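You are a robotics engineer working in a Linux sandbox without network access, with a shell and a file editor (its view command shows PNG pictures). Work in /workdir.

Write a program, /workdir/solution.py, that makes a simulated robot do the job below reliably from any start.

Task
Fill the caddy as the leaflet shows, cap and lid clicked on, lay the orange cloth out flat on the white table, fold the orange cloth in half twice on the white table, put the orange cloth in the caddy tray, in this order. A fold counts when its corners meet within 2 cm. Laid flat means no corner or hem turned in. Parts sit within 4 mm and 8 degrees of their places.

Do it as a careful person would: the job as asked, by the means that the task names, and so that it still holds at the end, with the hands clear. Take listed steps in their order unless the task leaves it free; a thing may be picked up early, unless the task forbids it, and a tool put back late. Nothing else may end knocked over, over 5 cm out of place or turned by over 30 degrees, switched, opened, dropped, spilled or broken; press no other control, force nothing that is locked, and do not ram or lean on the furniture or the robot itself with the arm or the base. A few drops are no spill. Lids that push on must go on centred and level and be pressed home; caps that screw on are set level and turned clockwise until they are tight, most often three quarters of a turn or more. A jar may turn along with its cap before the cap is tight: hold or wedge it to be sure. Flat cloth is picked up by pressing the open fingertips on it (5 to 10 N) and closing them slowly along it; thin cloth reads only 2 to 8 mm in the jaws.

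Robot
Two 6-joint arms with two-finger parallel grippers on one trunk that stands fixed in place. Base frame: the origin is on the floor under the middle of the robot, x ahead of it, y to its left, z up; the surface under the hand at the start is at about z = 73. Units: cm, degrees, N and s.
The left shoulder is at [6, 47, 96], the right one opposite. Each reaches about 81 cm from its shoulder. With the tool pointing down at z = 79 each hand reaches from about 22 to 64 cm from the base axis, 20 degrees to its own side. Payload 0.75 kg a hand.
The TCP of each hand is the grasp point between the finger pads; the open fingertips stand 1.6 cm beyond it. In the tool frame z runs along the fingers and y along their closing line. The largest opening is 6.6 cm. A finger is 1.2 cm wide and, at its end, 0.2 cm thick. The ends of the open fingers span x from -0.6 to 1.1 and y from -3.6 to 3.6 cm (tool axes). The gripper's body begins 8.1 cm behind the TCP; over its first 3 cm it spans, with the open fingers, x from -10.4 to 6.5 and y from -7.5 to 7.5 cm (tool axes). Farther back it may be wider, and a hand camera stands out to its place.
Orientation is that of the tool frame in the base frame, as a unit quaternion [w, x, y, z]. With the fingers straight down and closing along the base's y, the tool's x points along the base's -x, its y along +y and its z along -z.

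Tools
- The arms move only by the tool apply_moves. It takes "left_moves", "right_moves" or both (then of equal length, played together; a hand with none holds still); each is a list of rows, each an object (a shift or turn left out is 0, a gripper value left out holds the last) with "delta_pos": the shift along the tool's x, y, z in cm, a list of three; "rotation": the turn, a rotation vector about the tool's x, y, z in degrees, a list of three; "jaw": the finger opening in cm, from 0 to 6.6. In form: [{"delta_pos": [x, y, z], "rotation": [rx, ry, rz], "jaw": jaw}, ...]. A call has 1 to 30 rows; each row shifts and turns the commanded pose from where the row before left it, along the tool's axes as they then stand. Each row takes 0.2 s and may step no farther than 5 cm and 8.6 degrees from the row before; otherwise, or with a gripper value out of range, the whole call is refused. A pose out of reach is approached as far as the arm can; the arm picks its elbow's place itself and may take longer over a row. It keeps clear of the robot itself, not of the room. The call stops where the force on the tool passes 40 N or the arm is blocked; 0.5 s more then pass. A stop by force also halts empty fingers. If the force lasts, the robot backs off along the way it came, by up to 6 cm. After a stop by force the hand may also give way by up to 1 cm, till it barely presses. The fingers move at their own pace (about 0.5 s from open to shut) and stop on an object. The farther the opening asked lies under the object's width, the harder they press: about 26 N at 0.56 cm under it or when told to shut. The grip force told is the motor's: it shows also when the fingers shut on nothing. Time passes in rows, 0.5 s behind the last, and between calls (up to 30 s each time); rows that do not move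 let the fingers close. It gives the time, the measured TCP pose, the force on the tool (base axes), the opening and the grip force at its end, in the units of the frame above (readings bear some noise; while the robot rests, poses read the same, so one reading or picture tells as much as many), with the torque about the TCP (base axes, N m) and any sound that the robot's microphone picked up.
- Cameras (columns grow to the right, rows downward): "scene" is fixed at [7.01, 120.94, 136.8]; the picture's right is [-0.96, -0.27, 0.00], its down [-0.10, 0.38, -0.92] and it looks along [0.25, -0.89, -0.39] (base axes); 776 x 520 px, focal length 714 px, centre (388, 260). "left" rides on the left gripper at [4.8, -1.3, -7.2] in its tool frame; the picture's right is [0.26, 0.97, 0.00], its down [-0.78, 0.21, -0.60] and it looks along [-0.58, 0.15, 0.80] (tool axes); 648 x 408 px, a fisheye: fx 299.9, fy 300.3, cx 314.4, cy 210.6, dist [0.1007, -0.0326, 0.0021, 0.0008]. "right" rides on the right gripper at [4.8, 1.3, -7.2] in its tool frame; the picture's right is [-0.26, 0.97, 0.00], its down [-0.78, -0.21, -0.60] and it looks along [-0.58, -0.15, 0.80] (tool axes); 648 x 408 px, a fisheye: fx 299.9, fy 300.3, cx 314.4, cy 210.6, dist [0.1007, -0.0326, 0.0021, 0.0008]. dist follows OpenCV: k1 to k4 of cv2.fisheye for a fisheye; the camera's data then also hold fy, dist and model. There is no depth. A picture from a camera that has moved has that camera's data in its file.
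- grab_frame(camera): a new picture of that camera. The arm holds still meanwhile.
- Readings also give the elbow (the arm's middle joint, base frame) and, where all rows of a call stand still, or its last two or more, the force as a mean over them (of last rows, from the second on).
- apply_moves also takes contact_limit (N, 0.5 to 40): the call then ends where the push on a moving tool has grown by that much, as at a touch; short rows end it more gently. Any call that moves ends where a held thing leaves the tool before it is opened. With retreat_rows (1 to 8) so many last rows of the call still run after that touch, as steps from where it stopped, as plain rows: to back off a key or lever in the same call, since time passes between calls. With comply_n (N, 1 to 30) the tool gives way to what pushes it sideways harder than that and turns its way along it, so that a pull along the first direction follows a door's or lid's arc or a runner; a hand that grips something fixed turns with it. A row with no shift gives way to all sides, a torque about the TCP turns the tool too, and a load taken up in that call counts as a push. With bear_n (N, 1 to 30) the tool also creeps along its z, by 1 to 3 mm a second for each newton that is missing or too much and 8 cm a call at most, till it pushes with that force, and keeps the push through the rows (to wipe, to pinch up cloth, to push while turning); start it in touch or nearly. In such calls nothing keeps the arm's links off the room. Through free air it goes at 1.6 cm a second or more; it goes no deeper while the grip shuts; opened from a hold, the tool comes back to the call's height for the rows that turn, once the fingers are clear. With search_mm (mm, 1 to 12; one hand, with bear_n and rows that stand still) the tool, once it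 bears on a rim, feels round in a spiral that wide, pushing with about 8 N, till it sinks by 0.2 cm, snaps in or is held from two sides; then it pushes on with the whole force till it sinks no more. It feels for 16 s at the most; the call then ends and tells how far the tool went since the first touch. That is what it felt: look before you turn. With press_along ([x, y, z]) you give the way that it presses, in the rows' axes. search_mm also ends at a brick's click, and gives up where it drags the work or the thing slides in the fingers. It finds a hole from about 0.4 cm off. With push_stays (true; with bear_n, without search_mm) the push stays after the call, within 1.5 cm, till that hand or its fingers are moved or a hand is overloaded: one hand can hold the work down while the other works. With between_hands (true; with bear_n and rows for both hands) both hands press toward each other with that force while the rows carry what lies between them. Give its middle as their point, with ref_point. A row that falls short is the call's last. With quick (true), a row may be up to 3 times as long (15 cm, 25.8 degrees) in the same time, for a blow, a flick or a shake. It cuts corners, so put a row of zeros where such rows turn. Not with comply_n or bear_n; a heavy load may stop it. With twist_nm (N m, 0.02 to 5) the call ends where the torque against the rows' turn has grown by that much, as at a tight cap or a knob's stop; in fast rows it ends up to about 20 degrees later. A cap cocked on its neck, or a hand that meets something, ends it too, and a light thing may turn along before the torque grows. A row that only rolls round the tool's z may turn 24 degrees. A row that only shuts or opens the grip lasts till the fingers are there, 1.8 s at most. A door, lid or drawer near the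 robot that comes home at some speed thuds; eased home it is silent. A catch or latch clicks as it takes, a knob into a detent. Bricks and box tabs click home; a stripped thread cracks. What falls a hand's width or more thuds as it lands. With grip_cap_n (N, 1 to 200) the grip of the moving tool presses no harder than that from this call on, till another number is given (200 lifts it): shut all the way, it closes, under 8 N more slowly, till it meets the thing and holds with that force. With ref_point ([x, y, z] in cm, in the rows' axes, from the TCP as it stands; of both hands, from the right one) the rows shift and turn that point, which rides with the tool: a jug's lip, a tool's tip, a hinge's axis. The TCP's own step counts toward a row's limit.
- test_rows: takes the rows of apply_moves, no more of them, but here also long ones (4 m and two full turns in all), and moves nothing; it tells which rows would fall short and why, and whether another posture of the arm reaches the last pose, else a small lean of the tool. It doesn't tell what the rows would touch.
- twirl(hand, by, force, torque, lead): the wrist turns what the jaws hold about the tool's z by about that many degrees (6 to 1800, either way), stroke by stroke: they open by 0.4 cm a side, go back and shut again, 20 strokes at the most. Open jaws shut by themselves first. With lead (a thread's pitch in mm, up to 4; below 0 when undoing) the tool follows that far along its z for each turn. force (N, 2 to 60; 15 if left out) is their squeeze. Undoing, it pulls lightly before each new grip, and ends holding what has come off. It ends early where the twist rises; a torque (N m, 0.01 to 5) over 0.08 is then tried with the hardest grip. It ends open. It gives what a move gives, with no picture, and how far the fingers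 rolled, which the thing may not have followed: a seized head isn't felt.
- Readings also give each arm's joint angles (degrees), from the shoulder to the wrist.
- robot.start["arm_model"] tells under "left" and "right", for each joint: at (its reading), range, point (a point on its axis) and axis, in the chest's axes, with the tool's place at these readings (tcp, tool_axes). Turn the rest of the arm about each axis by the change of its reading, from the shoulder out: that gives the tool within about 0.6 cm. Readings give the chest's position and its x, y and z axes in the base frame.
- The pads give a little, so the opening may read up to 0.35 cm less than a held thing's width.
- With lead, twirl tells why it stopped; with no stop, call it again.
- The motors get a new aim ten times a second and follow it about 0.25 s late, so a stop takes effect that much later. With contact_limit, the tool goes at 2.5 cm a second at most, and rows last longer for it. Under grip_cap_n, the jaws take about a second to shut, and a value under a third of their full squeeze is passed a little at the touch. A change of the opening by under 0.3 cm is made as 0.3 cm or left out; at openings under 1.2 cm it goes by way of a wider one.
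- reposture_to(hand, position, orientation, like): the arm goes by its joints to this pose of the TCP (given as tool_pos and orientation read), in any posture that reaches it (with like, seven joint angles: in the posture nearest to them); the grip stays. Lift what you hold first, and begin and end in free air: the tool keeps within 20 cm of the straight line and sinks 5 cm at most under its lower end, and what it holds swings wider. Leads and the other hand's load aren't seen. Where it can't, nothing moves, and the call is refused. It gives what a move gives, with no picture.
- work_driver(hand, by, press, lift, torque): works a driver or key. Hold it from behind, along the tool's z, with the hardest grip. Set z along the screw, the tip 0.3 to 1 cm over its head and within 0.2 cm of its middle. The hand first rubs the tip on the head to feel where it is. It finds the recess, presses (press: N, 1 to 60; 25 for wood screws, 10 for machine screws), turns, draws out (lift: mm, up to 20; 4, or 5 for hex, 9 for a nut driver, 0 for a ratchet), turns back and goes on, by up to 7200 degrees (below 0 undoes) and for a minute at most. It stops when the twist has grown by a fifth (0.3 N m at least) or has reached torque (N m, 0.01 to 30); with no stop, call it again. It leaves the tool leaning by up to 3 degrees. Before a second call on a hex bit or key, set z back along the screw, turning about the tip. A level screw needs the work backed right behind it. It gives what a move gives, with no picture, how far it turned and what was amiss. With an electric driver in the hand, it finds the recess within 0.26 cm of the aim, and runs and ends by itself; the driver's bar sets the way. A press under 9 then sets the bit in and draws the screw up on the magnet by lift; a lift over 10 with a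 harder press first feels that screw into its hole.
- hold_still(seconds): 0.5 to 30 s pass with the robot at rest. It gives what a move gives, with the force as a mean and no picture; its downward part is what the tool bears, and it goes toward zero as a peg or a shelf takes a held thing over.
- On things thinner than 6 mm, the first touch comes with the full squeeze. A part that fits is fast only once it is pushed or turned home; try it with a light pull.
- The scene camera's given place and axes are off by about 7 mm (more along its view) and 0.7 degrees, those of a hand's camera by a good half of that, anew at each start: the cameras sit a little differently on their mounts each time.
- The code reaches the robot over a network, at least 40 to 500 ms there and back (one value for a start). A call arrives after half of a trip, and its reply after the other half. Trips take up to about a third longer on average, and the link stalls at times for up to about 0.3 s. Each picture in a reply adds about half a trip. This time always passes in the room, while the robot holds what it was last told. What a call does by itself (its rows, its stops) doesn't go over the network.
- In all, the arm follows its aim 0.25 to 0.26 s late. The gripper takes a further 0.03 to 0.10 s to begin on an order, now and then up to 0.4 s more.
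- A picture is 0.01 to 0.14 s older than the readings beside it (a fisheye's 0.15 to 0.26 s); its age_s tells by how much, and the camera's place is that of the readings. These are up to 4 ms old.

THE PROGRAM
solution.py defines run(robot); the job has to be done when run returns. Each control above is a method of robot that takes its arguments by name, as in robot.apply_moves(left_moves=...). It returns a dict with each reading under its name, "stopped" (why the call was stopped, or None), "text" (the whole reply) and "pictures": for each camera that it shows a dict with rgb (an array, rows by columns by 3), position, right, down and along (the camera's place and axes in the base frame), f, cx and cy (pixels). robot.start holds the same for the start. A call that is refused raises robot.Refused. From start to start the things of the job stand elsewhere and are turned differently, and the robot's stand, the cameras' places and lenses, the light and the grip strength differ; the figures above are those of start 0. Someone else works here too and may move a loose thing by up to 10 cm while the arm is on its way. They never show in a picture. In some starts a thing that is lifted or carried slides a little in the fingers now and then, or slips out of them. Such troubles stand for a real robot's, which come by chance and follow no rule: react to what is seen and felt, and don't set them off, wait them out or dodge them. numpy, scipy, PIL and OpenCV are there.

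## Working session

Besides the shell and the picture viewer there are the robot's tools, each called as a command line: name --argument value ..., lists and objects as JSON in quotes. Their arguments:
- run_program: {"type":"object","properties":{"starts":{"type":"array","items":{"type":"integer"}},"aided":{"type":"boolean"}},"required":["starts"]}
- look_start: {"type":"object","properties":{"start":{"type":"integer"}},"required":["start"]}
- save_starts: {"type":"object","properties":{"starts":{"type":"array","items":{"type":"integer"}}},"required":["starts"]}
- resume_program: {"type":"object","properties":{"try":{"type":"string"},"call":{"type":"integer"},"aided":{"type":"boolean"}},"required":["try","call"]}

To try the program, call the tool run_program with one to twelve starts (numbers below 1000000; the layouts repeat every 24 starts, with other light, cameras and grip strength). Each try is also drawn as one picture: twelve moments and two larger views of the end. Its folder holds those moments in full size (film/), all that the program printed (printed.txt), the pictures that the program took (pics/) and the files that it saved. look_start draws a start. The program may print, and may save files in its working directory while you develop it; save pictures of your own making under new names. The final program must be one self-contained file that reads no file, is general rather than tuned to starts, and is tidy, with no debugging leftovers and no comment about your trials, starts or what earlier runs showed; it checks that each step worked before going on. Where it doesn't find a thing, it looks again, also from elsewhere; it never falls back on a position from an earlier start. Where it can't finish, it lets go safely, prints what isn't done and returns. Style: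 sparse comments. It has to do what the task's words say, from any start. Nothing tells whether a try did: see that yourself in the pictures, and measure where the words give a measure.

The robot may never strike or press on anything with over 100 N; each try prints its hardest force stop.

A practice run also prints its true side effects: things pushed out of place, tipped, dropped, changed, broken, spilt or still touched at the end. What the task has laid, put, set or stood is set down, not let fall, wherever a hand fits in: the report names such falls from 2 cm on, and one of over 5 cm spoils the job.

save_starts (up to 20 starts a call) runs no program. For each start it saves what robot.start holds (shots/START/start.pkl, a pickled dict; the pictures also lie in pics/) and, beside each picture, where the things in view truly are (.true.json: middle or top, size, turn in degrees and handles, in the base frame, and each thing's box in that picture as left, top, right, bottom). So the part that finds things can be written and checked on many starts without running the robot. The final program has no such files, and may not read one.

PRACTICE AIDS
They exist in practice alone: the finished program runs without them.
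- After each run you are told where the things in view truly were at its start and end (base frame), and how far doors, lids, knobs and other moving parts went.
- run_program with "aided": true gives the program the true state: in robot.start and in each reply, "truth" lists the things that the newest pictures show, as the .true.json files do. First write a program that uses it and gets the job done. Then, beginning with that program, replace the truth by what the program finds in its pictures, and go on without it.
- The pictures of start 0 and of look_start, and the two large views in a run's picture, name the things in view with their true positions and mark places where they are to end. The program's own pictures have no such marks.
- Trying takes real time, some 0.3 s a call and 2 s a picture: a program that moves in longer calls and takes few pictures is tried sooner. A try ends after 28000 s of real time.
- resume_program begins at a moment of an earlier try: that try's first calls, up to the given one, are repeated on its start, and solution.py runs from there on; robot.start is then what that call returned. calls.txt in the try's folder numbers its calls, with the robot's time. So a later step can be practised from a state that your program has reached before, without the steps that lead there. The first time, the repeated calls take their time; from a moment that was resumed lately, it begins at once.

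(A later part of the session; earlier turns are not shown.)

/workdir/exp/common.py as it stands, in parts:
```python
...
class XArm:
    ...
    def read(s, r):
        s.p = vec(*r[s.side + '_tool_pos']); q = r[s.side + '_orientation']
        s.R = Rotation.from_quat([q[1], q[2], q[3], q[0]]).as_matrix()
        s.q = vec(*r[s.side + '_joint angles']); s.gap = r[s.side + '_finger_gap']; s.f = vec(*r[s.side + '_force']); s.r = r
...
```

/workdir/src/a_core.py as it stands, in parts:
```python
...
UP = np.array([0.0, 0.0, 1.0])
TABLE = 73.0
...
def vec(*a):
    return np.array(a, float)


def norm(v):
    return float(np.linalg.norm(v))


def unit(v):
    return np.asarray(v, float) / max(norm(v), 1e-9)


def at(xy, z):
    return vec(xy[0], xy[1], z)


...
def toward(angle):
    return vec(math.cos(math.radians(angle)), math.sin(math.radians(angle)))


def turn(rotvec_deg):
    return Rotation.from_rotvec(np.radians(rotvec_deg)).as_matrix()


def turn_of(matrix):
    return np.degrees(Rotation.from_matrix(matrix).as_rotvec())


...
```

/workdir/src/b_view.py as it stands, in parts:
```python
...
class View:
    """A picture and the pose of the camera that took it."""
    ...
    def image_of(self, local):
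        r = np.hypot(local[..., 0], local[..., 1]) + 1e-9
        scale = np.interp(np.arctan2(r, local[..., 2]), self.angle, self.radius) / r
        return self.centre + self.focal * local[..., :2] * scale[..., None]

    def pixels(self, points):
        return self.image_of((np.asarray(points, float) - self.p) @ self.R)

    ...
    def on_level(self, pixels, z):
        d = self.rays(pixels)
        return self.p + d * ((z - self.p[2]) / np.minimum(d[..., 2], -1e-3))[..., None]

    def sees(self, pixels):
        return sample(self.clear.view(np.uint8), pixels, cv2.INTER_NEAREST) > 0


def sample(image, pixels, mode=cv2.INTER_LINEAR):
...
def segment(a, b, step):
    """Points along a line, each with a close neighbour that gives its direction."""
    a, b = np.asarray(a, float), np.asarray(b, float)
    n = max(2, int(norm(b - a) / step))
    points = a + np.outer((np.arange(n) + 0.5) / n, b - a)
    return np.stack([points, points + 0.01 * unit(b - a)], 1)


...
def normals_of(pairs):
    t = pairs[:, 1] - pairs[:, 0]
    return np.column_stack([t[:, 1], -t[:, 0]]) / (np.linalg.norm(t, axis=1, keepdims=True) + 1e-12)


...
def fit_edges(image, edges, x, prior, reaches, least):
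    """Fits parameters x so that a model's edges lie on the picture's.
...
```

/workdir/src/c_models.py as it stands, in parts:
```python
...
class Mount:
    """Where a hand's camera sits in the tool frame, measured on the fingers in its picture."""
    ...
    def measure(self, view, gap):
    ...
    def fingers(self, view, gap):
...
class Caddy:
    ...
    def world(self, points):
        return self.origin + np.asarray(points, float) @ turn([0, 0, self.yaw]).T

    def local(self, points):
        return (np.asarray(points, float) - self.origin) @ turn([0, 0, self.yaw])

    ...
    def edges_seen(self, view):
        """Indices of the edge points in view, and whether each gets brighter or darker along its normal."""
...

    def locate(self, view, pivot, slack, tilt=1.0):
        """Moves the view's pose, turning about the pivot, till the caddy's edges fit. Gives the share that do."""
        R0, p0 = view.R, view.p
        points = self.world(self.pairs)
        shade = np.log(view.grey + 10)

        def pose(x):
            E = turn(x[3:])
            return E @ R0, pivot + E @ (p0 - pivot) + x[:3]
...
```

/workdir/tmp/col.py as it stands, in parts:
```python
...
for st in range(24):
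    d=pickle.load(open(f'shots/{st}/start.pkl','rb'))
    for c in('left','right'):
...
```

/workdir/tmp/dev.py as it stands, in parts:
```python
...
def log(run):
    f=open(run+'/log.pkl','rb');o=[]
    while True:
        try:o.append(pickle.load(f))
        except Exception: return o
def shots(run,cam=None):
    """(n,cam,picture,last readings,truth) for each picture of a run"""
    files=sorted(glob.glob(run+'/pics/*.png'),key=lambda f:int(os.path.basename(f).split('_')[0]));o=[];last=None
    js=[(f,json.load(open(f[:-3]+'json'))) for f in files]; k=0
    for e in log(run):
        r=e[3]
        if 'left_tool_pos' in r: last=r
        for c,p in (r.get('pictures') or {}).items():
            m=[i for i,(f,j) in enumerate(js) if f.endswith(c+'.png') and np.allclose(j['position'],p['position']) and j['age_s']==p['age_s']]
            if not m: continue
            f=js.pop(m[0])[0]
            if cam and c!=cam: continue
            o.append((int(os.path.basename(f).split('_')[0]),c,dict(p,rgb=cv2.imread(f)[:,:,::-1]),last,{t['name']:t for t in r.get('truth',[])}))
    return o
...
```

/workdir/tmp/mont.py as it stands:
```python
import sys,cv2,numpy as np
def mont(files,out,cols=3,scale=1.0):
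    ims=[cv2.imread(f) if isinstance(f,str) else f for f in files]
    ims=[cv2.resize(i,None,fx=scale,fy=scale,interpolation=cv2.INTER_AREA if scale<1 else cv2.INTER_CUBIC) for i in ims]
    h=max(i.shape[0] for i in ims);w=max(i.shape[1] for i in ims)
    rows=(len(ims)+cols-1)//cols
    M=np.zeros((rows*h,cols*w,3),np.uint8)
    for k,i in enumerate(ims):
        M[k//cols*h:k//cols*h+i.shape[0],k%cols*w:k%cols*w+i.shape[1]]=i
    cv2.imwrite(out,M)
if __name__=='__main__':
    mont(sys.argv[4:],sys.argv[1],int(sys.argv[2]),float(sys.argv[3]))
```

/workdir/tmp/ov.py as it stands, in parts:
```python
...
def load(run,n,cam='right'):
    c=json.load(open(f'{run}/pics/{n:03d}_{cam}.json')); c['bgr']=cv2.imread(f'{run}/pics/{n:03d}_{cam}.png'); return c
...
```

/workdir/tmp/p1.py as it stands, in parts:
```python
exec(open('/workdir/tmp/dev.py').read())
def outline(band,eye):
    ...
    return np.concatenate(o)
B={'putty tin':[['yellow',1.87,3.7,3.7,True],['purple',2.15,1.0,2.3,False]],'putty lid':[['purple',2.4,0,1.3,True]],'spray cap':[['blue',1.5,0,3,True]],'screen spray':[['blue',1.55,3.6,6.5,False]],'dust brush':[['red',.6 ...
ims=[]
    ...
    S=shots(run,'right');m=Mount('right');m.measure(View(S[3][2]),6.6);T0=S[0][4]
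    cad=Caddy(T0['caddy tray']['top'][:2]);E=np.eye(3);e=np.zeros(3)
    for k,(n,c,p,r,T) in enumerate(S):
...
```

View /workdir/tmp/a.png

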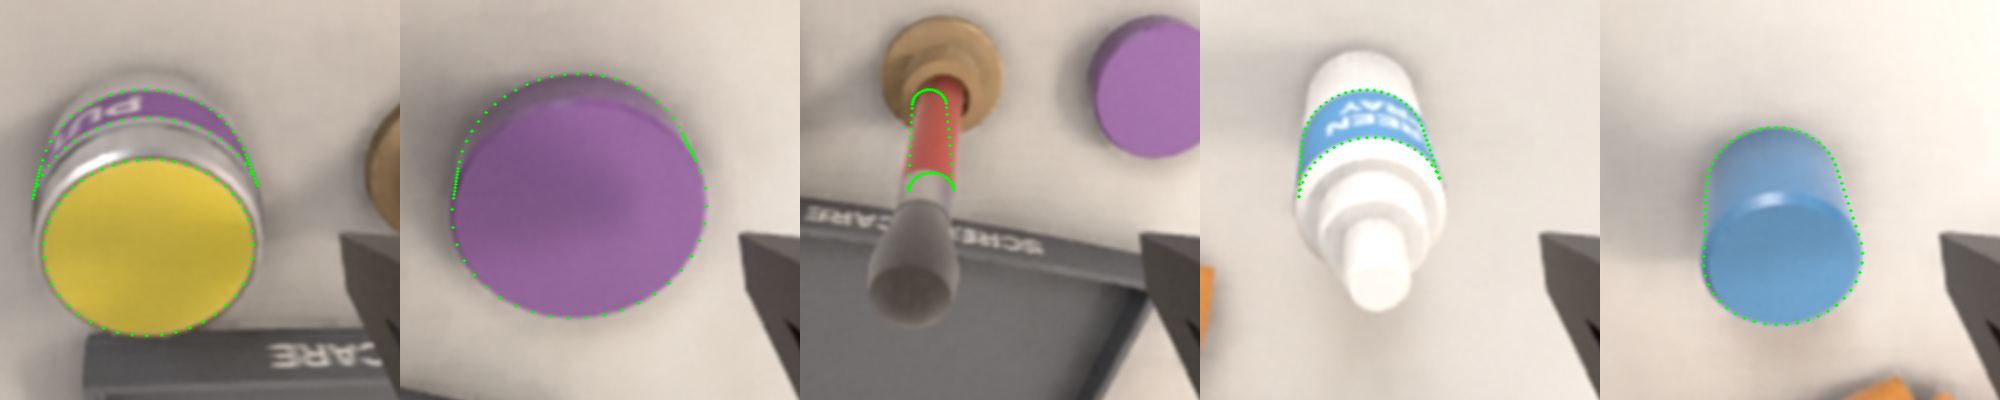

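```bash
cd /workdir; python3 - <<'E'
s=open('/workdir/src/c_models.py').read()
a=s.index("    def locate(self, view")
s=s[:a]+'''    def locate(self, view, pivot, slack, tilt=1.0, guesses=1):
        """Moves the view's pose, turning about the pivot, till the caddy's edges fit.

        Gives the share of the edge points that fit, and their number.
        """
        R0, p0 = view.R, view.p
        points = self.world(self.pairs)

        def pose(x):
            E = turn(x[3:])
            return E @ R0, pivot + E @ (p0 - pivot) + x[:3]

        def image(x, keep):
            R, p = pose(x)
            return view.image_of((points[keep] - p) @ R)

        def edges(x):
            view.R, view.p = pose(x)
            keep, signs = self.edges_seen(view)
            return signs, lambda x: image(x, keep)

        keep, signs = (a[::2] for a in self.edges_seen(view))
        if len(keep) < 20:
            return 0.0, 0
        shade = np.log(view.grey + 10)
        slopes = np.dstack([np.clip(cv2.Sobel(shade, -1, *d) / 4, -0.15, 0.15) for d in ((1, 0), (0, 1))])
        slopes = cv2.GaussianBlur(slopes * view.clear[..., None], (0, 0), 0.8)
        span = np.arange(-slack, slack + 0.01, max(0.08, slack / 16))
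        shifts = np.stack(np.meshgrid(span, span), -1).reshape(-1, 2)
        tips = [(0, 0)] + [tuple(tilt * toward(a)) for a in range(0, 360, 60) if guesses > 1]
        starts = []
        for tip in tips:
            for dz in np.linspace(-0.5, 0.5, 3) * slack:
                for spin in np.linspace(-2, 2, 3 if tilt < 2 else 5) * tilt:
                    x = vec(0, 0, dz, *tip, spin)
                    q = image(x, keep)
                    drift = np.stack([(image(x + 0.1 * e, keep) - q)[:, 0] / 0.1 for e in np.eye(6)[:2]])
                    met = sample(slopes, q[:, 0] + np.tensordot(shifts, drift, 1), cv2.INTER_NEAREST)
                    score = (met * (normals_of(q) * signs[:, None])).sum((1, 2))
                    starts.append((score.max(), x + np.r_[shifts[score.argmax()], 0, 0, 0, 0]))
        starts = [x for _, x in sorted(starts, key=lambda s: -s[0])[:guesses + 1]] + [np.zeros(6)]
        prior, root = (np.zeros(6), [slack] * 3 + [tilt] * 3), np.sqrt(view.grey)
        fits = [fit_edges(root, edges, x, prior, (7, 5, 4, 3, 2, 2), 0.15) for x in starts]
        x, share, count = max(fits, key=lambda fit: fit[2])
        view.R, view.p = pose(x)
        return share, count

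    @classmethod
    def guess(cls, view):
        """The dark oblong on the light table that looks most like the caddy."""
        cell = 0.5
        grid = np.stack(np.meshgrid(np.arange(15, 85, cell), np.arange(-75, 60, cell), indexing='ij'), -1)
        px = view.pixels(np.dstack([grid, np.full(grid.shape[:2], TABLE + 1.5)]))
        dark = np.where(sample(view.hsv[..., 2], px) < 0.52, 1.0, -1.0) * view.sees(px)
        offsets = np.stack(np.meshgrid(*[np.arange(-22, 22.1, cell)] * 2, indexing='ij'), -1)
        middle, best = vec((cls.END - cls.HALF) / 2, 0), (-1e9, None)
        for yaw in range(-40, 41, 8):
            spin = turn([0, 0, yaw])[:2, :2]
            outside = (np.abs(offsets @ spin - middle) - vec((cls.END + cls.HALF) / 2, cls.HALF)).max(-1)
            score = cv2.filter2D(dark, -1, (outside < 0) - 2.0 * ((outside > 0.5) & (outside < 3)),
                                 borderType=cv2.BORDER_CONSTANT)
            if score.max() > best[0]:
                best = (score.max(), (grid.reshape(-1, 2)[score.argmax()], yaw))
        return cls(*best[1])


# ---------------------------------------------------------------- the round parts

def frame_along(axis):
    side = unit(np.cross(vec(0.1, 1, 0), axis))
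    return np.column_stack([side, np.cross(axis, side), axis])


class Part:
    """A round part, known by its coloured bands: (colour, radius, from, to, coloured on top too)."""

    def __init__(self, name, radius, height, grip, bands, foot=0.0):
        self.name, self.radius, self.height, self.grip, self.bands, self.foot = name, radius, height, grip, bands, foot
        self.base = None

    @staticmethod
    def outline(band, base, axis, eye):
        _, r, low, high, solid = band
        F = frame_along(axis)
        eye = (eye - base) @ F
        mid, half = math.atan2(eye[1], eye[0]), math.acos(min(1.0, r / max(norm(eye[:2]), 1e-6)))
        sides = [[vec(r * math.cos(a), r * math.sin(a), z) for z in (low, high)] for a in (mid + half, mid - half)]
        n = int(8 + 8 * r)
        pieces = [arc(low * UP, r, mid - half, mid + half, n)]
        if high > low:
            pieces.append(segment(*sides[0], 0.25))
        pieces.append(arc(high * UP, r, mid + half, mid - half + 2 * math.pi * solid, n + n // 2 * solid))
        if high > low:
            pieces.append(segment(*sides[1][::-1], 0.25))
        return np.concatenate(pieces)

    def drawn(self, view, band, base, axis):
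        return view.pixels(base + self.outline(band, base, axis, view.p) @ frame_along(axis).T)

    def match(self, view, mask, base, axis=UP, band=None):
        """Pixels where the colour is as foreseen, and pixels where it is or should be."""
        q = self.drawn(view, band or self.bands[0], base, axis)[:, 0]
        pad = int(3 + 0.15 * np.ptp(q, axis=0).min())
        lo = np.maximum(q.min(0).astype(int) - pad, 0)
        hi = np.minimum(q.max(0).astype(int) + pad + 1, mask.shape[::-1])
        if (hi - lo).min() < 2:
            return 0, 0
        window = np.s_[lo[1]:hi[1], lo[0]:hi[0]]
        shape = np.zeros(mask[window].shape, np.uint8)
        cv2.fillPoly(shape, [np.int32((q - lo) * 8)], 1, 8, 3)
        around = (cv2.dilate(shape, np.ones((2 * pad + 1,) * 2, np.uint8)) > 0) & view.clear[window]
        return int((mask[window] & around & (shape > 0)).sum()), int(((mask[window] | (shape > 0)) & around).sum())

    def fit(self, view, base, axis, spread, frame=np.eye(3), bands=None):
        """Fits the part near a given pose. spread: how far it may shift and turn about the frame's axes.

        Gives its base, its axis and the share of its outline that fits.
        """
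        bands, spread = bands or self.bands, np.asarray(spread, float)
        pivot, rows = base + self.grip * axis, view.grey.shape[0]
        mask = view.mask(bands[0][0])

        def pose(x):
            new_axis = turn(frame @ x[3:]) @ axis
            return pivot + frame @ x[:3] - self.grip * new_axis, new_axis

        def overlap(x):
            both, either = self.match(view, mask, *pose(x), bands[0])
            return both / (either + 20) - 0.004 * ((x / spread) ** 2).sum()

        def edges(x):
            at_base, at_axis = pose(x)
            pairs = [self.outline(band, at_base, at_axis, view.p) for band in bands]
            layer = np.concatenate([np.full(len(p), k * rows) for k, p in enumerate(pairs)])
            pairs = np.concatenate(pairs)

            def image(x):
                b, a = pose(x)
                return view.pixels(b + pairs @ frame_along(a).T)

            keep = view.sees(image(x)[:, 0])
            return np.ones(keep.sum()), lambda x: (image(x) + layer[:, None, None] * vec(0, 1))[keep]

        x = np.zeros(6)
        best = overlap(x)
        for size in (1.0, 0.5, 0.25, 0.12):
            for _ in range(5):
                steps = [x + s * size * spread * e for e in np.eye(6)[spread > 0.11] for s in (-1, 1)]
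                scores = [overlap(step) for step in steps]
                if max(scores) <= best:
                    break
                best, x = max(scores), steps[int(np.argmax(scores))]
        layers = []
        for band in bands:
            tint = view.tint(band[0])
            shown = tint[view.mask(band[0])] if band[0] in COLOURS else np.zeros(0)
            layers.append(np.tanh(tint / (0.6 * np.median(shown) if len(shown) > 30 else 0.3)))
        x, share, count = fit_edges(np.vstack(layers), edges, x, (np.zeros(6), spread), (8, 6, 4, 3, 2), 0.06)
        return *pose(x), share if count >= 12 else 0.0

    def find(self, views, allowed):
        """Where the part stands on the table, by all views together, or None."""
        colour, r, low, high, _ = self.bands[0]
        masks = [view.mask(colour) & view.clear for view in views]
        best = (0.0, None)
        for view, mask in zip(views, masks):
            joined = cv2.morphologyEx(mask.view(np.uint8), cv2.MORPH_CLOSE, np.ones((3, 3), np.uint8))
            _, _, stats, middles = cv2.connectedComponentsWithStats(joined)
            for area, middle in zip(stats[1:, 4], middles[1:]):
                base = at(view.on_level(middle, TABLE + self.foot + (low + high) / 2), TABLE + self.foot)
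                if area < 25 or not allowed(base):
                    continue
                base, _, share = self.fit(view, base, UP, [0.8, 0.8, 0.1, 0.1, 0.1, 0.1])
                both, either = self.match(view, mask, base)
                score = both / (either + 40) * (0.5 + share)
                if score < 0.45:
                    continue
                for other, other_mask in zip(views, masks):
                    if other is not view:
                        near = [self.match(other, other_mask, base + 0.7 * vec(i, j, 0))
                                for i in (-1, 0, 1) for j in (-1, 0, 1)]
                        both, either = max(near, key=lambda m: m[0] / (m[1] + 40))
                        score += 0.5 * (both - 0.35 * either) / (either + 100)
                if score > max(best[0], 0.45):
                    best = (score, base)
        return best[1]


def make_parts():
    return {part.name: part for part in (
        Part('tin', 2.15, 3.7, 2.3, [('yellow', 1.94, 3.7, 3.7, True), ('purple', 2.15, 1.1, 2.55, False)]),
        Part('lid', 2.4, 1.3, 0.8, [('purple', 2.4, 0.0, 1.3, True)]),
        Part('brush', 0.6, 11.0, 5.8, [('red', 0.62, 1.8, 7.1, False)], foot=0.6),
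        Part('spray', 1.55, 9.6, 5.6, [('blue', 1.55, 4.0, 7.0, False)]),
        Part('cap', 1.5, 3.0, 1.7, [('blue', 1.5, 0.0, 3.0, True)]))}
'''
open('/workdir/src/c_models.py','w').write(s)
E
cat > tmp/p2.py <<'E'
exec(open('/workdir/tmp/dev.py').read())
import time
NM={'tin':'putty tin','lid':'putty lid','brush':'dust brush','spray':'screen spray','cap':'spray cap'}
for st in range(24):
    d=pickle.load(open(f'shots/{st}/start.pkl','rb'));T={}
    for c in('left','right','scene'):
        for t in json.load(open(f'shots/{st}/pics/000_{c}.true.json'))['things']:T[t['name']]=t
    t0=time.time();v=View(d['pictures']['right']);m=Mount('right');ms=m.measure(v,6.6)
    Rt=v.R@m.told_R.T;pt=v.p-Rt@m.told_p;v.clear&=~m.fingers(v,6.6);v.R=Rt@m.R;v.p=pt+Rt@m.p
    cad=Caddy.guess(v);tr=vec(*T['caddy tray']['top'][:2]);g=cad.origin[:2]-tr
    sh,cnt=cad.locate(v,pt,3,3.5,8);R1=v.R@m.R.T;p1=v.p-R1@m.p
    # express in the true caddy frame
    Z=turn([0,0,-cad.yaw]);p1=cad.local(p1)+at(tr,73);R1=Z@R1;v.p=cad.local(v.p)+at(tr,73);v.R=Z@v.R
    o='%2d m%.2f g%s %d fit %.2f %d e%s E%s'%(st,ms,g.round(1),cad.yaw,sh,cnt,(p1-pt).round(1),turn_of(R1@Rt.T).round(1));t1=time.time()
    for n,P in make_parts().items():
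        b=P.find([v],lambda b:24<b[0]<tr[0]+16.5)
        o+=' %s:%s'%(n,'-' if b is None else '%.1f'%norm(b[:2]-T[NM[n]]['centre'][:2]))
    print(o,'%.1f %.1fs'%(t1-t0,time.time()-t1))
E
python3 tmp/p2.py
```

```text
 0 m0.92 g[ 1.2 -2. ] 8 fit 0.79 402 e[-0.6  0.6  0.3] E[ 3.9  0.3 -4.1] tin:0.0 lid:0.2 brush:- spray:24.1 cap:0.4 0.8 0.1s
 1 m0.97 g[ 1.2 -1. ] 0 fit 0.75 394 e[-0.2 -0.3  0.1] E[1.5 1.8 1.1] tin:0.1 lid:0.2 brush:- spray:0.3 cap:0.2 0.8 0.2s
 2 m0.98 g[-1.3  1.5] -8 fit 0.64 312 e[ 0.7 -0.1  1. ] E[-3.8  1.4  4.2] tin:0.4 lid:0.9 brush:0.2 spray:0.5 cap:0.6 0.7 0.1s
 3 m0.78 g[ 0.7 -1. ] 0 fit 0.76 341 e[-0.1  0.   0.4] E[ 0.8  1.9 -0.3] tin:0.1 lid:0.2 brush:- spray:0.2 cap:0.2 0.7 0.2s
 4 m0.86 g[-0.8  0.5] -8 fit 0.69 345 e[ 0.2 -0.4  0.2] E[-2.5 -1.6  6.3] tin:0.1 lid:- brush:- spray:0.1 cap:0.3 0.7 0.1s
 5 m0.81 g[-0.8  0. ] -8 fit 0.78 352 e[ 0.2 -0.4  0.2] E[-0.9  1.   5.5] tin:0.0 lid:0.3 brush:0.2 spray:0.2 cap:0.3 0.6 0.2s
 6 m0.79 g[-0.8  0.5] 0 fit 0.94 341 e[0.1 0.1 0.1] E[-1.6 -0.8  1.6] tin:- lid:- brush:- spray:- cap:- 0.5 0.0s
 7 m0.91 g[ 0.7 -4.5] 0 fit 0.77 342 e[-0.3  1.1  0.6] E[5.7 0.9 1.2] tin:0.3 lid:0.3 brush:0.2 spray:0.2 cap:0.1 0.6 0.2s
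 8 m0.84 g[-0.8  1.5] 0 fit 0.79 349 e[ 0.7 -0.1  0.1] E[-2.9 -0.7  0.7] tin:0.3 lid:- brush:- spray:0.4 cap:0.2 0.6 0.1s
 9 m0.90 g[0.2 0.5] -8 fit 0.74 333 e[-0.1 -0.4 -0.1] E[-2.5 -0.1  3.8] tin:0.0 lid:0.0 brush:- spray:0.2 cap:- 0.5 0.1s
10 m0.73 g[ 0.2 -0.5] 0 fit 0.85 345 e[-0.3  0.   0. ] E[ 0.9  0.2 -1.2] tin:- lid:0.0 brush:- spray:- cap:0.1 0.7 0.1s
11 m0.92 g[-0.3  0. ] -8 fit 0.96 462 e[-0.1  0.   0.1] E[-0.5 -1.5  6.1] tin:- lid:- brush:- spray:0.3 cap:- 0.6 0.1s
12 m0.99 g[-1.8 -0.5] 0 fit 0.68 356 e[0.  1.  0.5] E[ 0.4 -2.1 -1.9] tin:0.2 lid:0.4 brush:- spray:0.2 cap:- 0.7 0.1s
13 m0.95 g[0.7 0. ] 0 fit 0.71 374 e[-0.3 -0.4  0.2] E[ 0.2  0.9 -0.1] tin:0.1 lid:0.2 brush:0.2 spray:- cap:0.2 0.7 0.1s
14 m0.90 g[-1.3 -1. ] 0 fit 0.81 425 e[-0.1  0.2  0.2] E[ 0.6 -1.5  1.7] tin:0.1 lid:- brush:- spray:- cap:0.2 0.7 0.1s
15 m0.69 g[ 0.2 -1. ] 0 fit 0.83 299 e[-0.9  0.7  0.3] E[-0.  -1.  -0.5] tin:- lid:- brush:- spray:0.6 cap:- 0.5 0.1s
16 m0.99 g[-0.3  0. ] 0 fit 0.78 400 e[-0.  -0.1  0.2] E[-0.8  0.   2. ] tin:0.0 lid:0.2 brush:0.1 spray:0.3 cap:0.1 0.8 0.2s
17 m1.00 g[-1.3  0. ] 0 fit 0.71 350 e[0.  0.6 0.4] E[ 0.6 -1.5 -2.1] tin:0.1 lid:0.2 brush:0.2 spray:0.1 cap:0.5 0.7 0.2s
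18 m0.71 g[-0.3  0.5] 0 fit 0.62 239 e[ 0.1 -0.1  0.1] E[-1.   0.2 -1.4] tin:0.1 lid:- brush:- spray:0.3 cap:0.2 0.7 0.1s
19 m0.92 g[-0.3  1. ] -8 fit 0.75 353 e[-0.1 -0.7  0. ] E[-1.1 -0.3  1.1] tin:0.1 lid:- brush:- spray:0.2 cap:0.1 0.8 0.1s
20 m0.81 g[-0.3 -0.5] 0 fit 0.92 387 e[-0.3  0.2  0.1] E[ 0.6 -1.1 -2.9] tin:- lid:- brush:- spray:- cap:0.1 0.7 0.1s
21 m0.90 g[-1.8  0.5] 0 fit 0.88 389 e[0.3 0.2 0. ] E[-1.9 -3.9  1.4] tin:0.2 lid:0.1 brush:- spray:- cap:- 0.6 0.1s
22 m0.76 g[ 1.7 -1.5] 8 fit 0.80 354 e[-0.   0.1  0.2] E[ 2.3  3.6 -4. ] tin:- lid:- brush:- spray:0.3 cap:- 0.6 0.1s
23 m0.80 g[ 1.2 -1.5] 0 fit 0.70 299 e[-0.3  0.2  1.1] E[ 2.7  2.7 -2.6] tin:- lid:- brush:- spray:9.9 cap:0.6 0.7 0.1s
```

```bash
cd /workdir && ls -la . src exp tmp runs && cat mk.sh && cat src/a_core.py src/b_view.py
```

```text
.:
total 52
drwxr-xr-x  9 agent agent 4096 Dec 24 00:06 .
drwxr-xr-x 22 root  root  4096 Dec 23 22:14 ..
drwxr-xr-x  2 agent agent 4096 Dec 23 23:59 exp
-rwxr-xr-x  1 agent agent  165 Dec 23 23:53 mk.sh
drwxr-xr-x  2 agent agent 4096 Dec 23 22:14 pics
drwxr-xr-x 10 agent agent 4096 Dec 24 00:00 runs
drwxr-xr-x 26 agent agent 4096 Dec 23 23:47 shots
-rw-r--r--  1 agent agent 4948 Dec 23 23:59 solution.py
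drwxr-xr-x  2 agent agent 4096 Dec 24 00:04 src
drwxr-xr-x  3 agent agent 4096 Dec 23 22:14 start0
drwxr-xr-x  2 agent agent 4096 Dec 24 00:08 tmp

exp:
total 20
drwxr-xr-x 2 agent agent 4096 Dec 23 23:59 .
drwxr-xr-x 9 agent agent 4096 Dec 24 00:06 ..
-rw-r--r-- 1 agent agent 2793 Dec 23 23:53 common.py
-rw-r--r-- 1 agent agent 1077 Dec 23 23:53 e1.py
-rw-r--r-- 1 agent agent  796 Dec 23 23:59 e2.py

runs:
total 40
drwxr-xr-x 10 agent agent 4096 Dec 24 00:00 .
drwxr-xr-x  9 agent agent 4096 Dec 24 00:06 ..
drwxr-xr-x  4 agent agent 4096 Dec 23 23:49 003_start0
drwxr-xr-x  4 agent agent 4096 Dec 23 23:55 004_start0
drwxr-xr-x  4 agent agent 4096 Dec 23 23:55 004_start1
drwxr-xr-x  4 agent agent 4096 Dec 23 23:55 004_start12
drwxr-xr-x  4 agent agent 4096 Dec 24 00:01 005_start2
drwxr-xr-x  4 agent agent 4096 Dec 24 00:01 005_start3
drwxr-xr-x  4 agent agent 4096 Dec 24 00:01 005_start4
drwxr-xr-x  4 agent agent 4096 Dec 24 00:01 005_start5

src:
total 36
drwxr-xr-x 2 agent agent  4096 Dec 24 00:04 .
drwxr-xr-x 9 agent agent  4096 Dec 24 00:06 ..
-rw-r--r-- 1 agent agent  1359 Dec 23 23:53 a_core.py
-rw-r--r-- 1 agent agent  6514 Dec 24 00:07 b_view.py
-rw-r--r-- 1 agent agent 16102 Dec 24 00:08 c_models.py

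tmp:
total 191448
drwxr-xr-x 2 agent agent      4096 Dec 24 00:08 .
drwxr-xr-x 9 agent agent      4096 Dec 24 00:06 ..
-rw-r--r-- 1 agent agent    642579 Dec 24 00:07 a.png
-rw-r--r-- 1 agent agent   1079264 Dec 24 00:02 b.png
-rw-r--r-- 1 agent agent      1262 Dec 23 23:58 ba0.py
-rw-r--r-- 1 agent agent 189302765 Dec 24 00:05 c1.pkl
-rw-r--r-- 1 agent agent      1276 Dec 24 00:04 c1.py
-rw-r--r-- 1 agent agent      2507 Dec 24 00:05 c2.py
-rw-r--r-- 1 agent agent      1116 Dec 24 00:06 col.py
-rw-r--r-- 1 agent agent      2130 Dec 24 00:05 dev.py
-rw-r--r-- 1 agent agent      1470 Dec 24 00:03 f1.py
-rw-r--r-- 1 agent agent      3173 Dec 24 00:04 f2.py
-rw-r--r-- 1 agent agent      1830 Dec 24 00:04 f3.py
-rw-r--r-- 1 agent agent       846 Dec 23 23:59 fing.py
-rw-r--r-- 1 agent agent      1812 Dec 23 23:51 geo.py
-rw-r--r-- 1 agent agent     47066 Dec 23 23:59 left_m.png
-rw-r--r-- 1 agent agent   4822763 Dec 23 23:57 m1.png
-rw-r--r-- 1 agent agent       618 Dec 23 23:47 mont.py
-rw-r--r-- 1 agent agent      2858 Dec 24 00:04 mounts.pkl
-rw-r--r-- 1 agent agent      1163 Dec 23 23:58 ov.py
-rw-r--r-- 1 agent agent      2621 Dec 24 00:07 p1.py
-rw-r--r-- 1 agent agent      1192 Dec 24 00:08 p2.py
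-rw-r--r-- 1 agent agent     59206 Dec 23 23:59 right_m.png
-rw-r--r-- 1 agent agent       602 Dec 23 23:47 summ.py
#!/bin/bash
# usage: mk.sh file...  -> solution.py
cd /workdir; cat "$@" > solution.py; python3 -m py_compile solution.py && rm -rf __pycache__ && wc -l solution.py
import math

import cv2
import numpy as np
from scipy import ndimage
from scipy.optimize import least_squares
from scipy.spatial.transform import Rotation

UP = np.array([0.0, 0.0, 1.0])
TABLE = 73.0
UPPER_ARM, FOREARM, HAND = 30.59, 30.0, 19.97


class Trouble(Exception):
    """A step that cannot be finished."""


def vec(*a):
    return np.array(a, float)


def norm(v):
    return float(np.linalg.norm(v))


def unit(v):
    return np.asarray(v, float) / max(norm(v), 1e-9)


def at(xy, z):
    return vec(xy[0], xy[1], z)


def wrap(a, period=360.0):
    return (a + period / 2) % period - period / 2


def heading(v):
    return math.degrees(math.atan2(v[1], v[0]))


def toward(angle):
    return vec(math.cos(math.radians(angle)), math.sin(math.radians(angle)))


def turn(rotvec_deg):
    return Rotation.from_rotvec(np.radians(rotvec_deg)).as_matrix()


def turn_of(matrix):
    return np.degrees(Rotation.from_matrix(matrix).as_rotvec())


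def attitude(yaw, lean=0.0, roll=0.0):
    """Tool axes. The camera looks toward yaw; lean tips the fingers that way, roll to the left of it."""
    return turn([0, 0, yaw]) @ turn([roll, 0, 0]) @ turn([0, -lean, 0]) @ np.diag([-1.0, 1.0, -1.0])


def angles_of(R):
    yaw, roll, pitch = Rotation.from_matrix(R @ np.diag([-1.0, 1.0, -1.0])).as_euler('ZXY', degrees=True)
    return vec(yaw, -pitch, roll)


# ---------------------------------------------------------------- pictures

COLOURS = {'red': (3, 9, 0.35), 'orange': (23.5, 9, 0.33), 'yellow': (52, 8, 0.45), 'blue': (209, 12, 0.33),
           'purple': (275, 20, 0.25)}  # hue, its tolerance, least saturation


class View:
    """A picture and the pose of the camera that took it."""

    def __init__(self, picture):
        self.rgb = cv2.GaussianBlur(np.asarray(picture['rgb'], np.float32), (0, 0), 0.8)
        self.grey = self.rgb.mean(2)
        u, _, vt = np.linalg.svd(np.column_stack([picture['right'], picture['down'], picture['along']]))
        self.R, self.p = u @ vt, vec(*picture['position'])
        self.focal = vec(picture['f'], picture.get('fy', picture['f']))
        self.centre = vec(picture['cx'], picture['cy'])
        self.angle = np.linspace(0, 1.5, 600)
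        if picture.get('model') == 'fisheye':
            self.radius = self.angle * np.polyval(np.r_[np.ravel(picture['dist'])[::-1], 1], self.angle ** 2)
        else:
            self.radius = np.tan(self.angle)
        rows, cols = np.indices(self.grey.shape)
        self.clear = np.hypot((cols - self.centre[0]) / self.focal[0], (rows - self.centre[1]) / self.focal[1]) < 1.08
        self.clear[:2] = self.clear[-2:] = self.clear[:, :2] = self.clear[:, -2:] = False
        px = self.rgb[::4, ::4][self.clear[::4, ::4]]
        plain = np.ptp(px, axis=1) < 0.35 * px.max(1) + 1
        px = px[plain] if plain.sum() > 200 else px
        self.white = np.median(px[px.mean(1) >= np.percentile(px.mean(1), 70)], 0) + 1
        self.hsv = cv2.cvtColor((self.rgb / self.white).astype(np.float32), cv2.COLOR_RGB2HSV)

    def tint(self, colour):
        """How strongly each pixel shows a colour."""
        if colour == 'white':
            return 0.5 * (1 - self.hsv[..., 1]) * self.hsv[..., 2]
        hue, tolerance, _ = COLOURS[colour]
        off = np.abs(wrap(self.hsv[..., 0] - hue)) / tolerance
        return self.hsv[..., 1] * self.hsv[..., 2] * np.clip(2 - off, 0, 1)

    def mask(self, colour):
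        hue, tolerance, least = COLOURS[colour]
        h, s, v = np.moveaxis(self.hsv, -1, 0)
        return (np.abs(wrap(h - hue)) < tolerance) & (s > least) & (s * v > 0.07)

    def image_of(self, local):
        r = np.hypot(local[..., 0], local[..., 1]) + 1e-9
        scale = np.interp(np.arctan2(r, local[..., 2]), self.angle, self.radius) / r
        return self.centre + self.focal * local[..., :2] * scale[..., None]

    def pixels(self, points):
        return self.image_of((np.asarray(points, float) - self.p) @ self.R)

    def rays(self, pixels):
        q = (np.asarray(pixels, float) - self.centre) / self.focal
        r = np.hypot(q[..., 0], q[..., 1]) + 1e-9
        angle = np.interp(r, self.radius, self.angle)
        return np.concatenate([q * (np.sin(angle) / r)[..., None], np.cos(angle)[..., None]], -1) @ self.R.T

    def on_level(self, pixels, z):
        d = self.rays(pixels)
        return self.p + d * ((z - self.p[2]) / np.minimum(d[..., 2], -1e-3))[..., None]

    def sees(self, pixels):
        return sample(self.clear.view(np.uint8), pixels, cv2.INTER_NEAREST) > 0


def sample(image, pixels, mode=cv2.INTER_LINEAR):
    q = np.asarray(pixels, np.float32)
    flat = q.reshape(-1, 2)
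    padded = np.zeros((max(1, -(-len(flat) // 256)) * 256, 2), np.float32)
    padded[:len(flat)] = flat
    out = cv2.remap(image, padded.reshape(-1, 256, 2), None, mode)
    return out.reshape(-1, *image.shape[2:])[:len(flat)].reshape(q.shape[:-1] + image.shape[2:])


def segment(a, b, step):
    """Points along a line, each with a close neighbour that gives its direction."""
    a, b = np.asarray(a, float), np.asarray(b, float)
    n = max(2, int(norm(b - a) / step))
    points = a + np.outer((np.arange(n) + 0.5) / n, b - a)
    return np.stack([points, points + 0.01 * unit(b - a)], 1)


def arc(centre, radius, start=0.0, end=2 * math.pi, n=48):
    a = (start + (end - start) * (np.arange(n) + 0.5) / n)[:, None] + vec(0, 0.01 * np.sign(end - start))
    return centre + radius * np.stack([np.cos(a), np.sin(a), 0 * a], -1)


def normals_of(pairs):
    t = pairs[:, 1] - pairs[:, 0]
    return np.column_stack([t[:, 1], -t[:, 0]]) / (np.linalg.norm(t, axis=1, keepdims=True) + 1e-12)


def nearest_edges(image, pixels, normals, signs, reach, least):
    """Offset along each normal to the best step of the given sign, and whether there is one."""
    steps = np.arange(-reach - 2, reach + 3)
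    profile = sample(image, pixels[:, None] + steps[None, :, None] * normals[:, None])
    slope = (profile[:, 2:] - profile[:, :-2]) * np.reshape(signs, (-1, 1))
    left, mid, right = slope[:, :-2], slope[:, 1:-1], slope[:, 2:]
    steps = steps[2:-2]
    peaks = np.where((mid >= left) & (mid > right) & (mid > least), np.sqrt(np.abs(mid)), 0)
    peaks = peaks * np.exp(-0.5 * (steps / (0.6 * reach + 0.5)) ** 2)
    k, rows = peaks.argmax(1), np.arange(len(pixels))
    a, b, c = left[rows, k], mid[rows, k], right[rows, k]
    return steps[k] + np.clip(0.5 * (c - a) / np.maximum(2 * b - a - c, 1e-6), -0.5, 0.5), peaks[rows, k] > 0


def fit_edges(image, edges, x, prior, reaches, least):
    """Fits parameters x so that a model's edges lie on the picture's.

    edges(x) gives the signs of the edges in view and a function from parameters to their pixel pairs.
    prior is (mean, spread) of x. Gives x, the share of edge points that fit, and their number.
    """
    x = np.array(x, float)
    mean, spread = (np.asarray(a, float) for a in prior)
    share, count = 0.0, 0
    for reach in reaches:
        signs, place = edges(x)
        if len(signs) < 8:
            return x, 0.0, 0
        pairs = place(x)
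        base, normals = pairs[:, 0], normals_of(pairs)
        offset, found = nearest_edges(image, base, normals, signs, reach, least)
        jac = np.column_stack([((place(x + 1e-3 * e)[:, 0] - base) * normals).sum(1) / 1e-3 for e in np.eye(len(x))])
        step, miss = np.zeros(len(x)), offset
        for width in (reach, 0.5 * reach, 0.3 * reach, 0.2 * reach + 0.2):
            w = found / (1 + (miss / width) ** 2) ** 2 / (0.15 * reach + 0.7) ** 2
            step = np.linalg.solve(jac.T @ (w[:, None] * jac) + np.diag(spread ** -2),
                                   jac.T @ (w * offset) + (mean - x) * spread ** -2)
            miss = offset - jac @ step
        x = x + step
        count = int((found & (np.abs(miss) < 1.2)).sum())
        share = count / len(signs)
    return x, share, count
```

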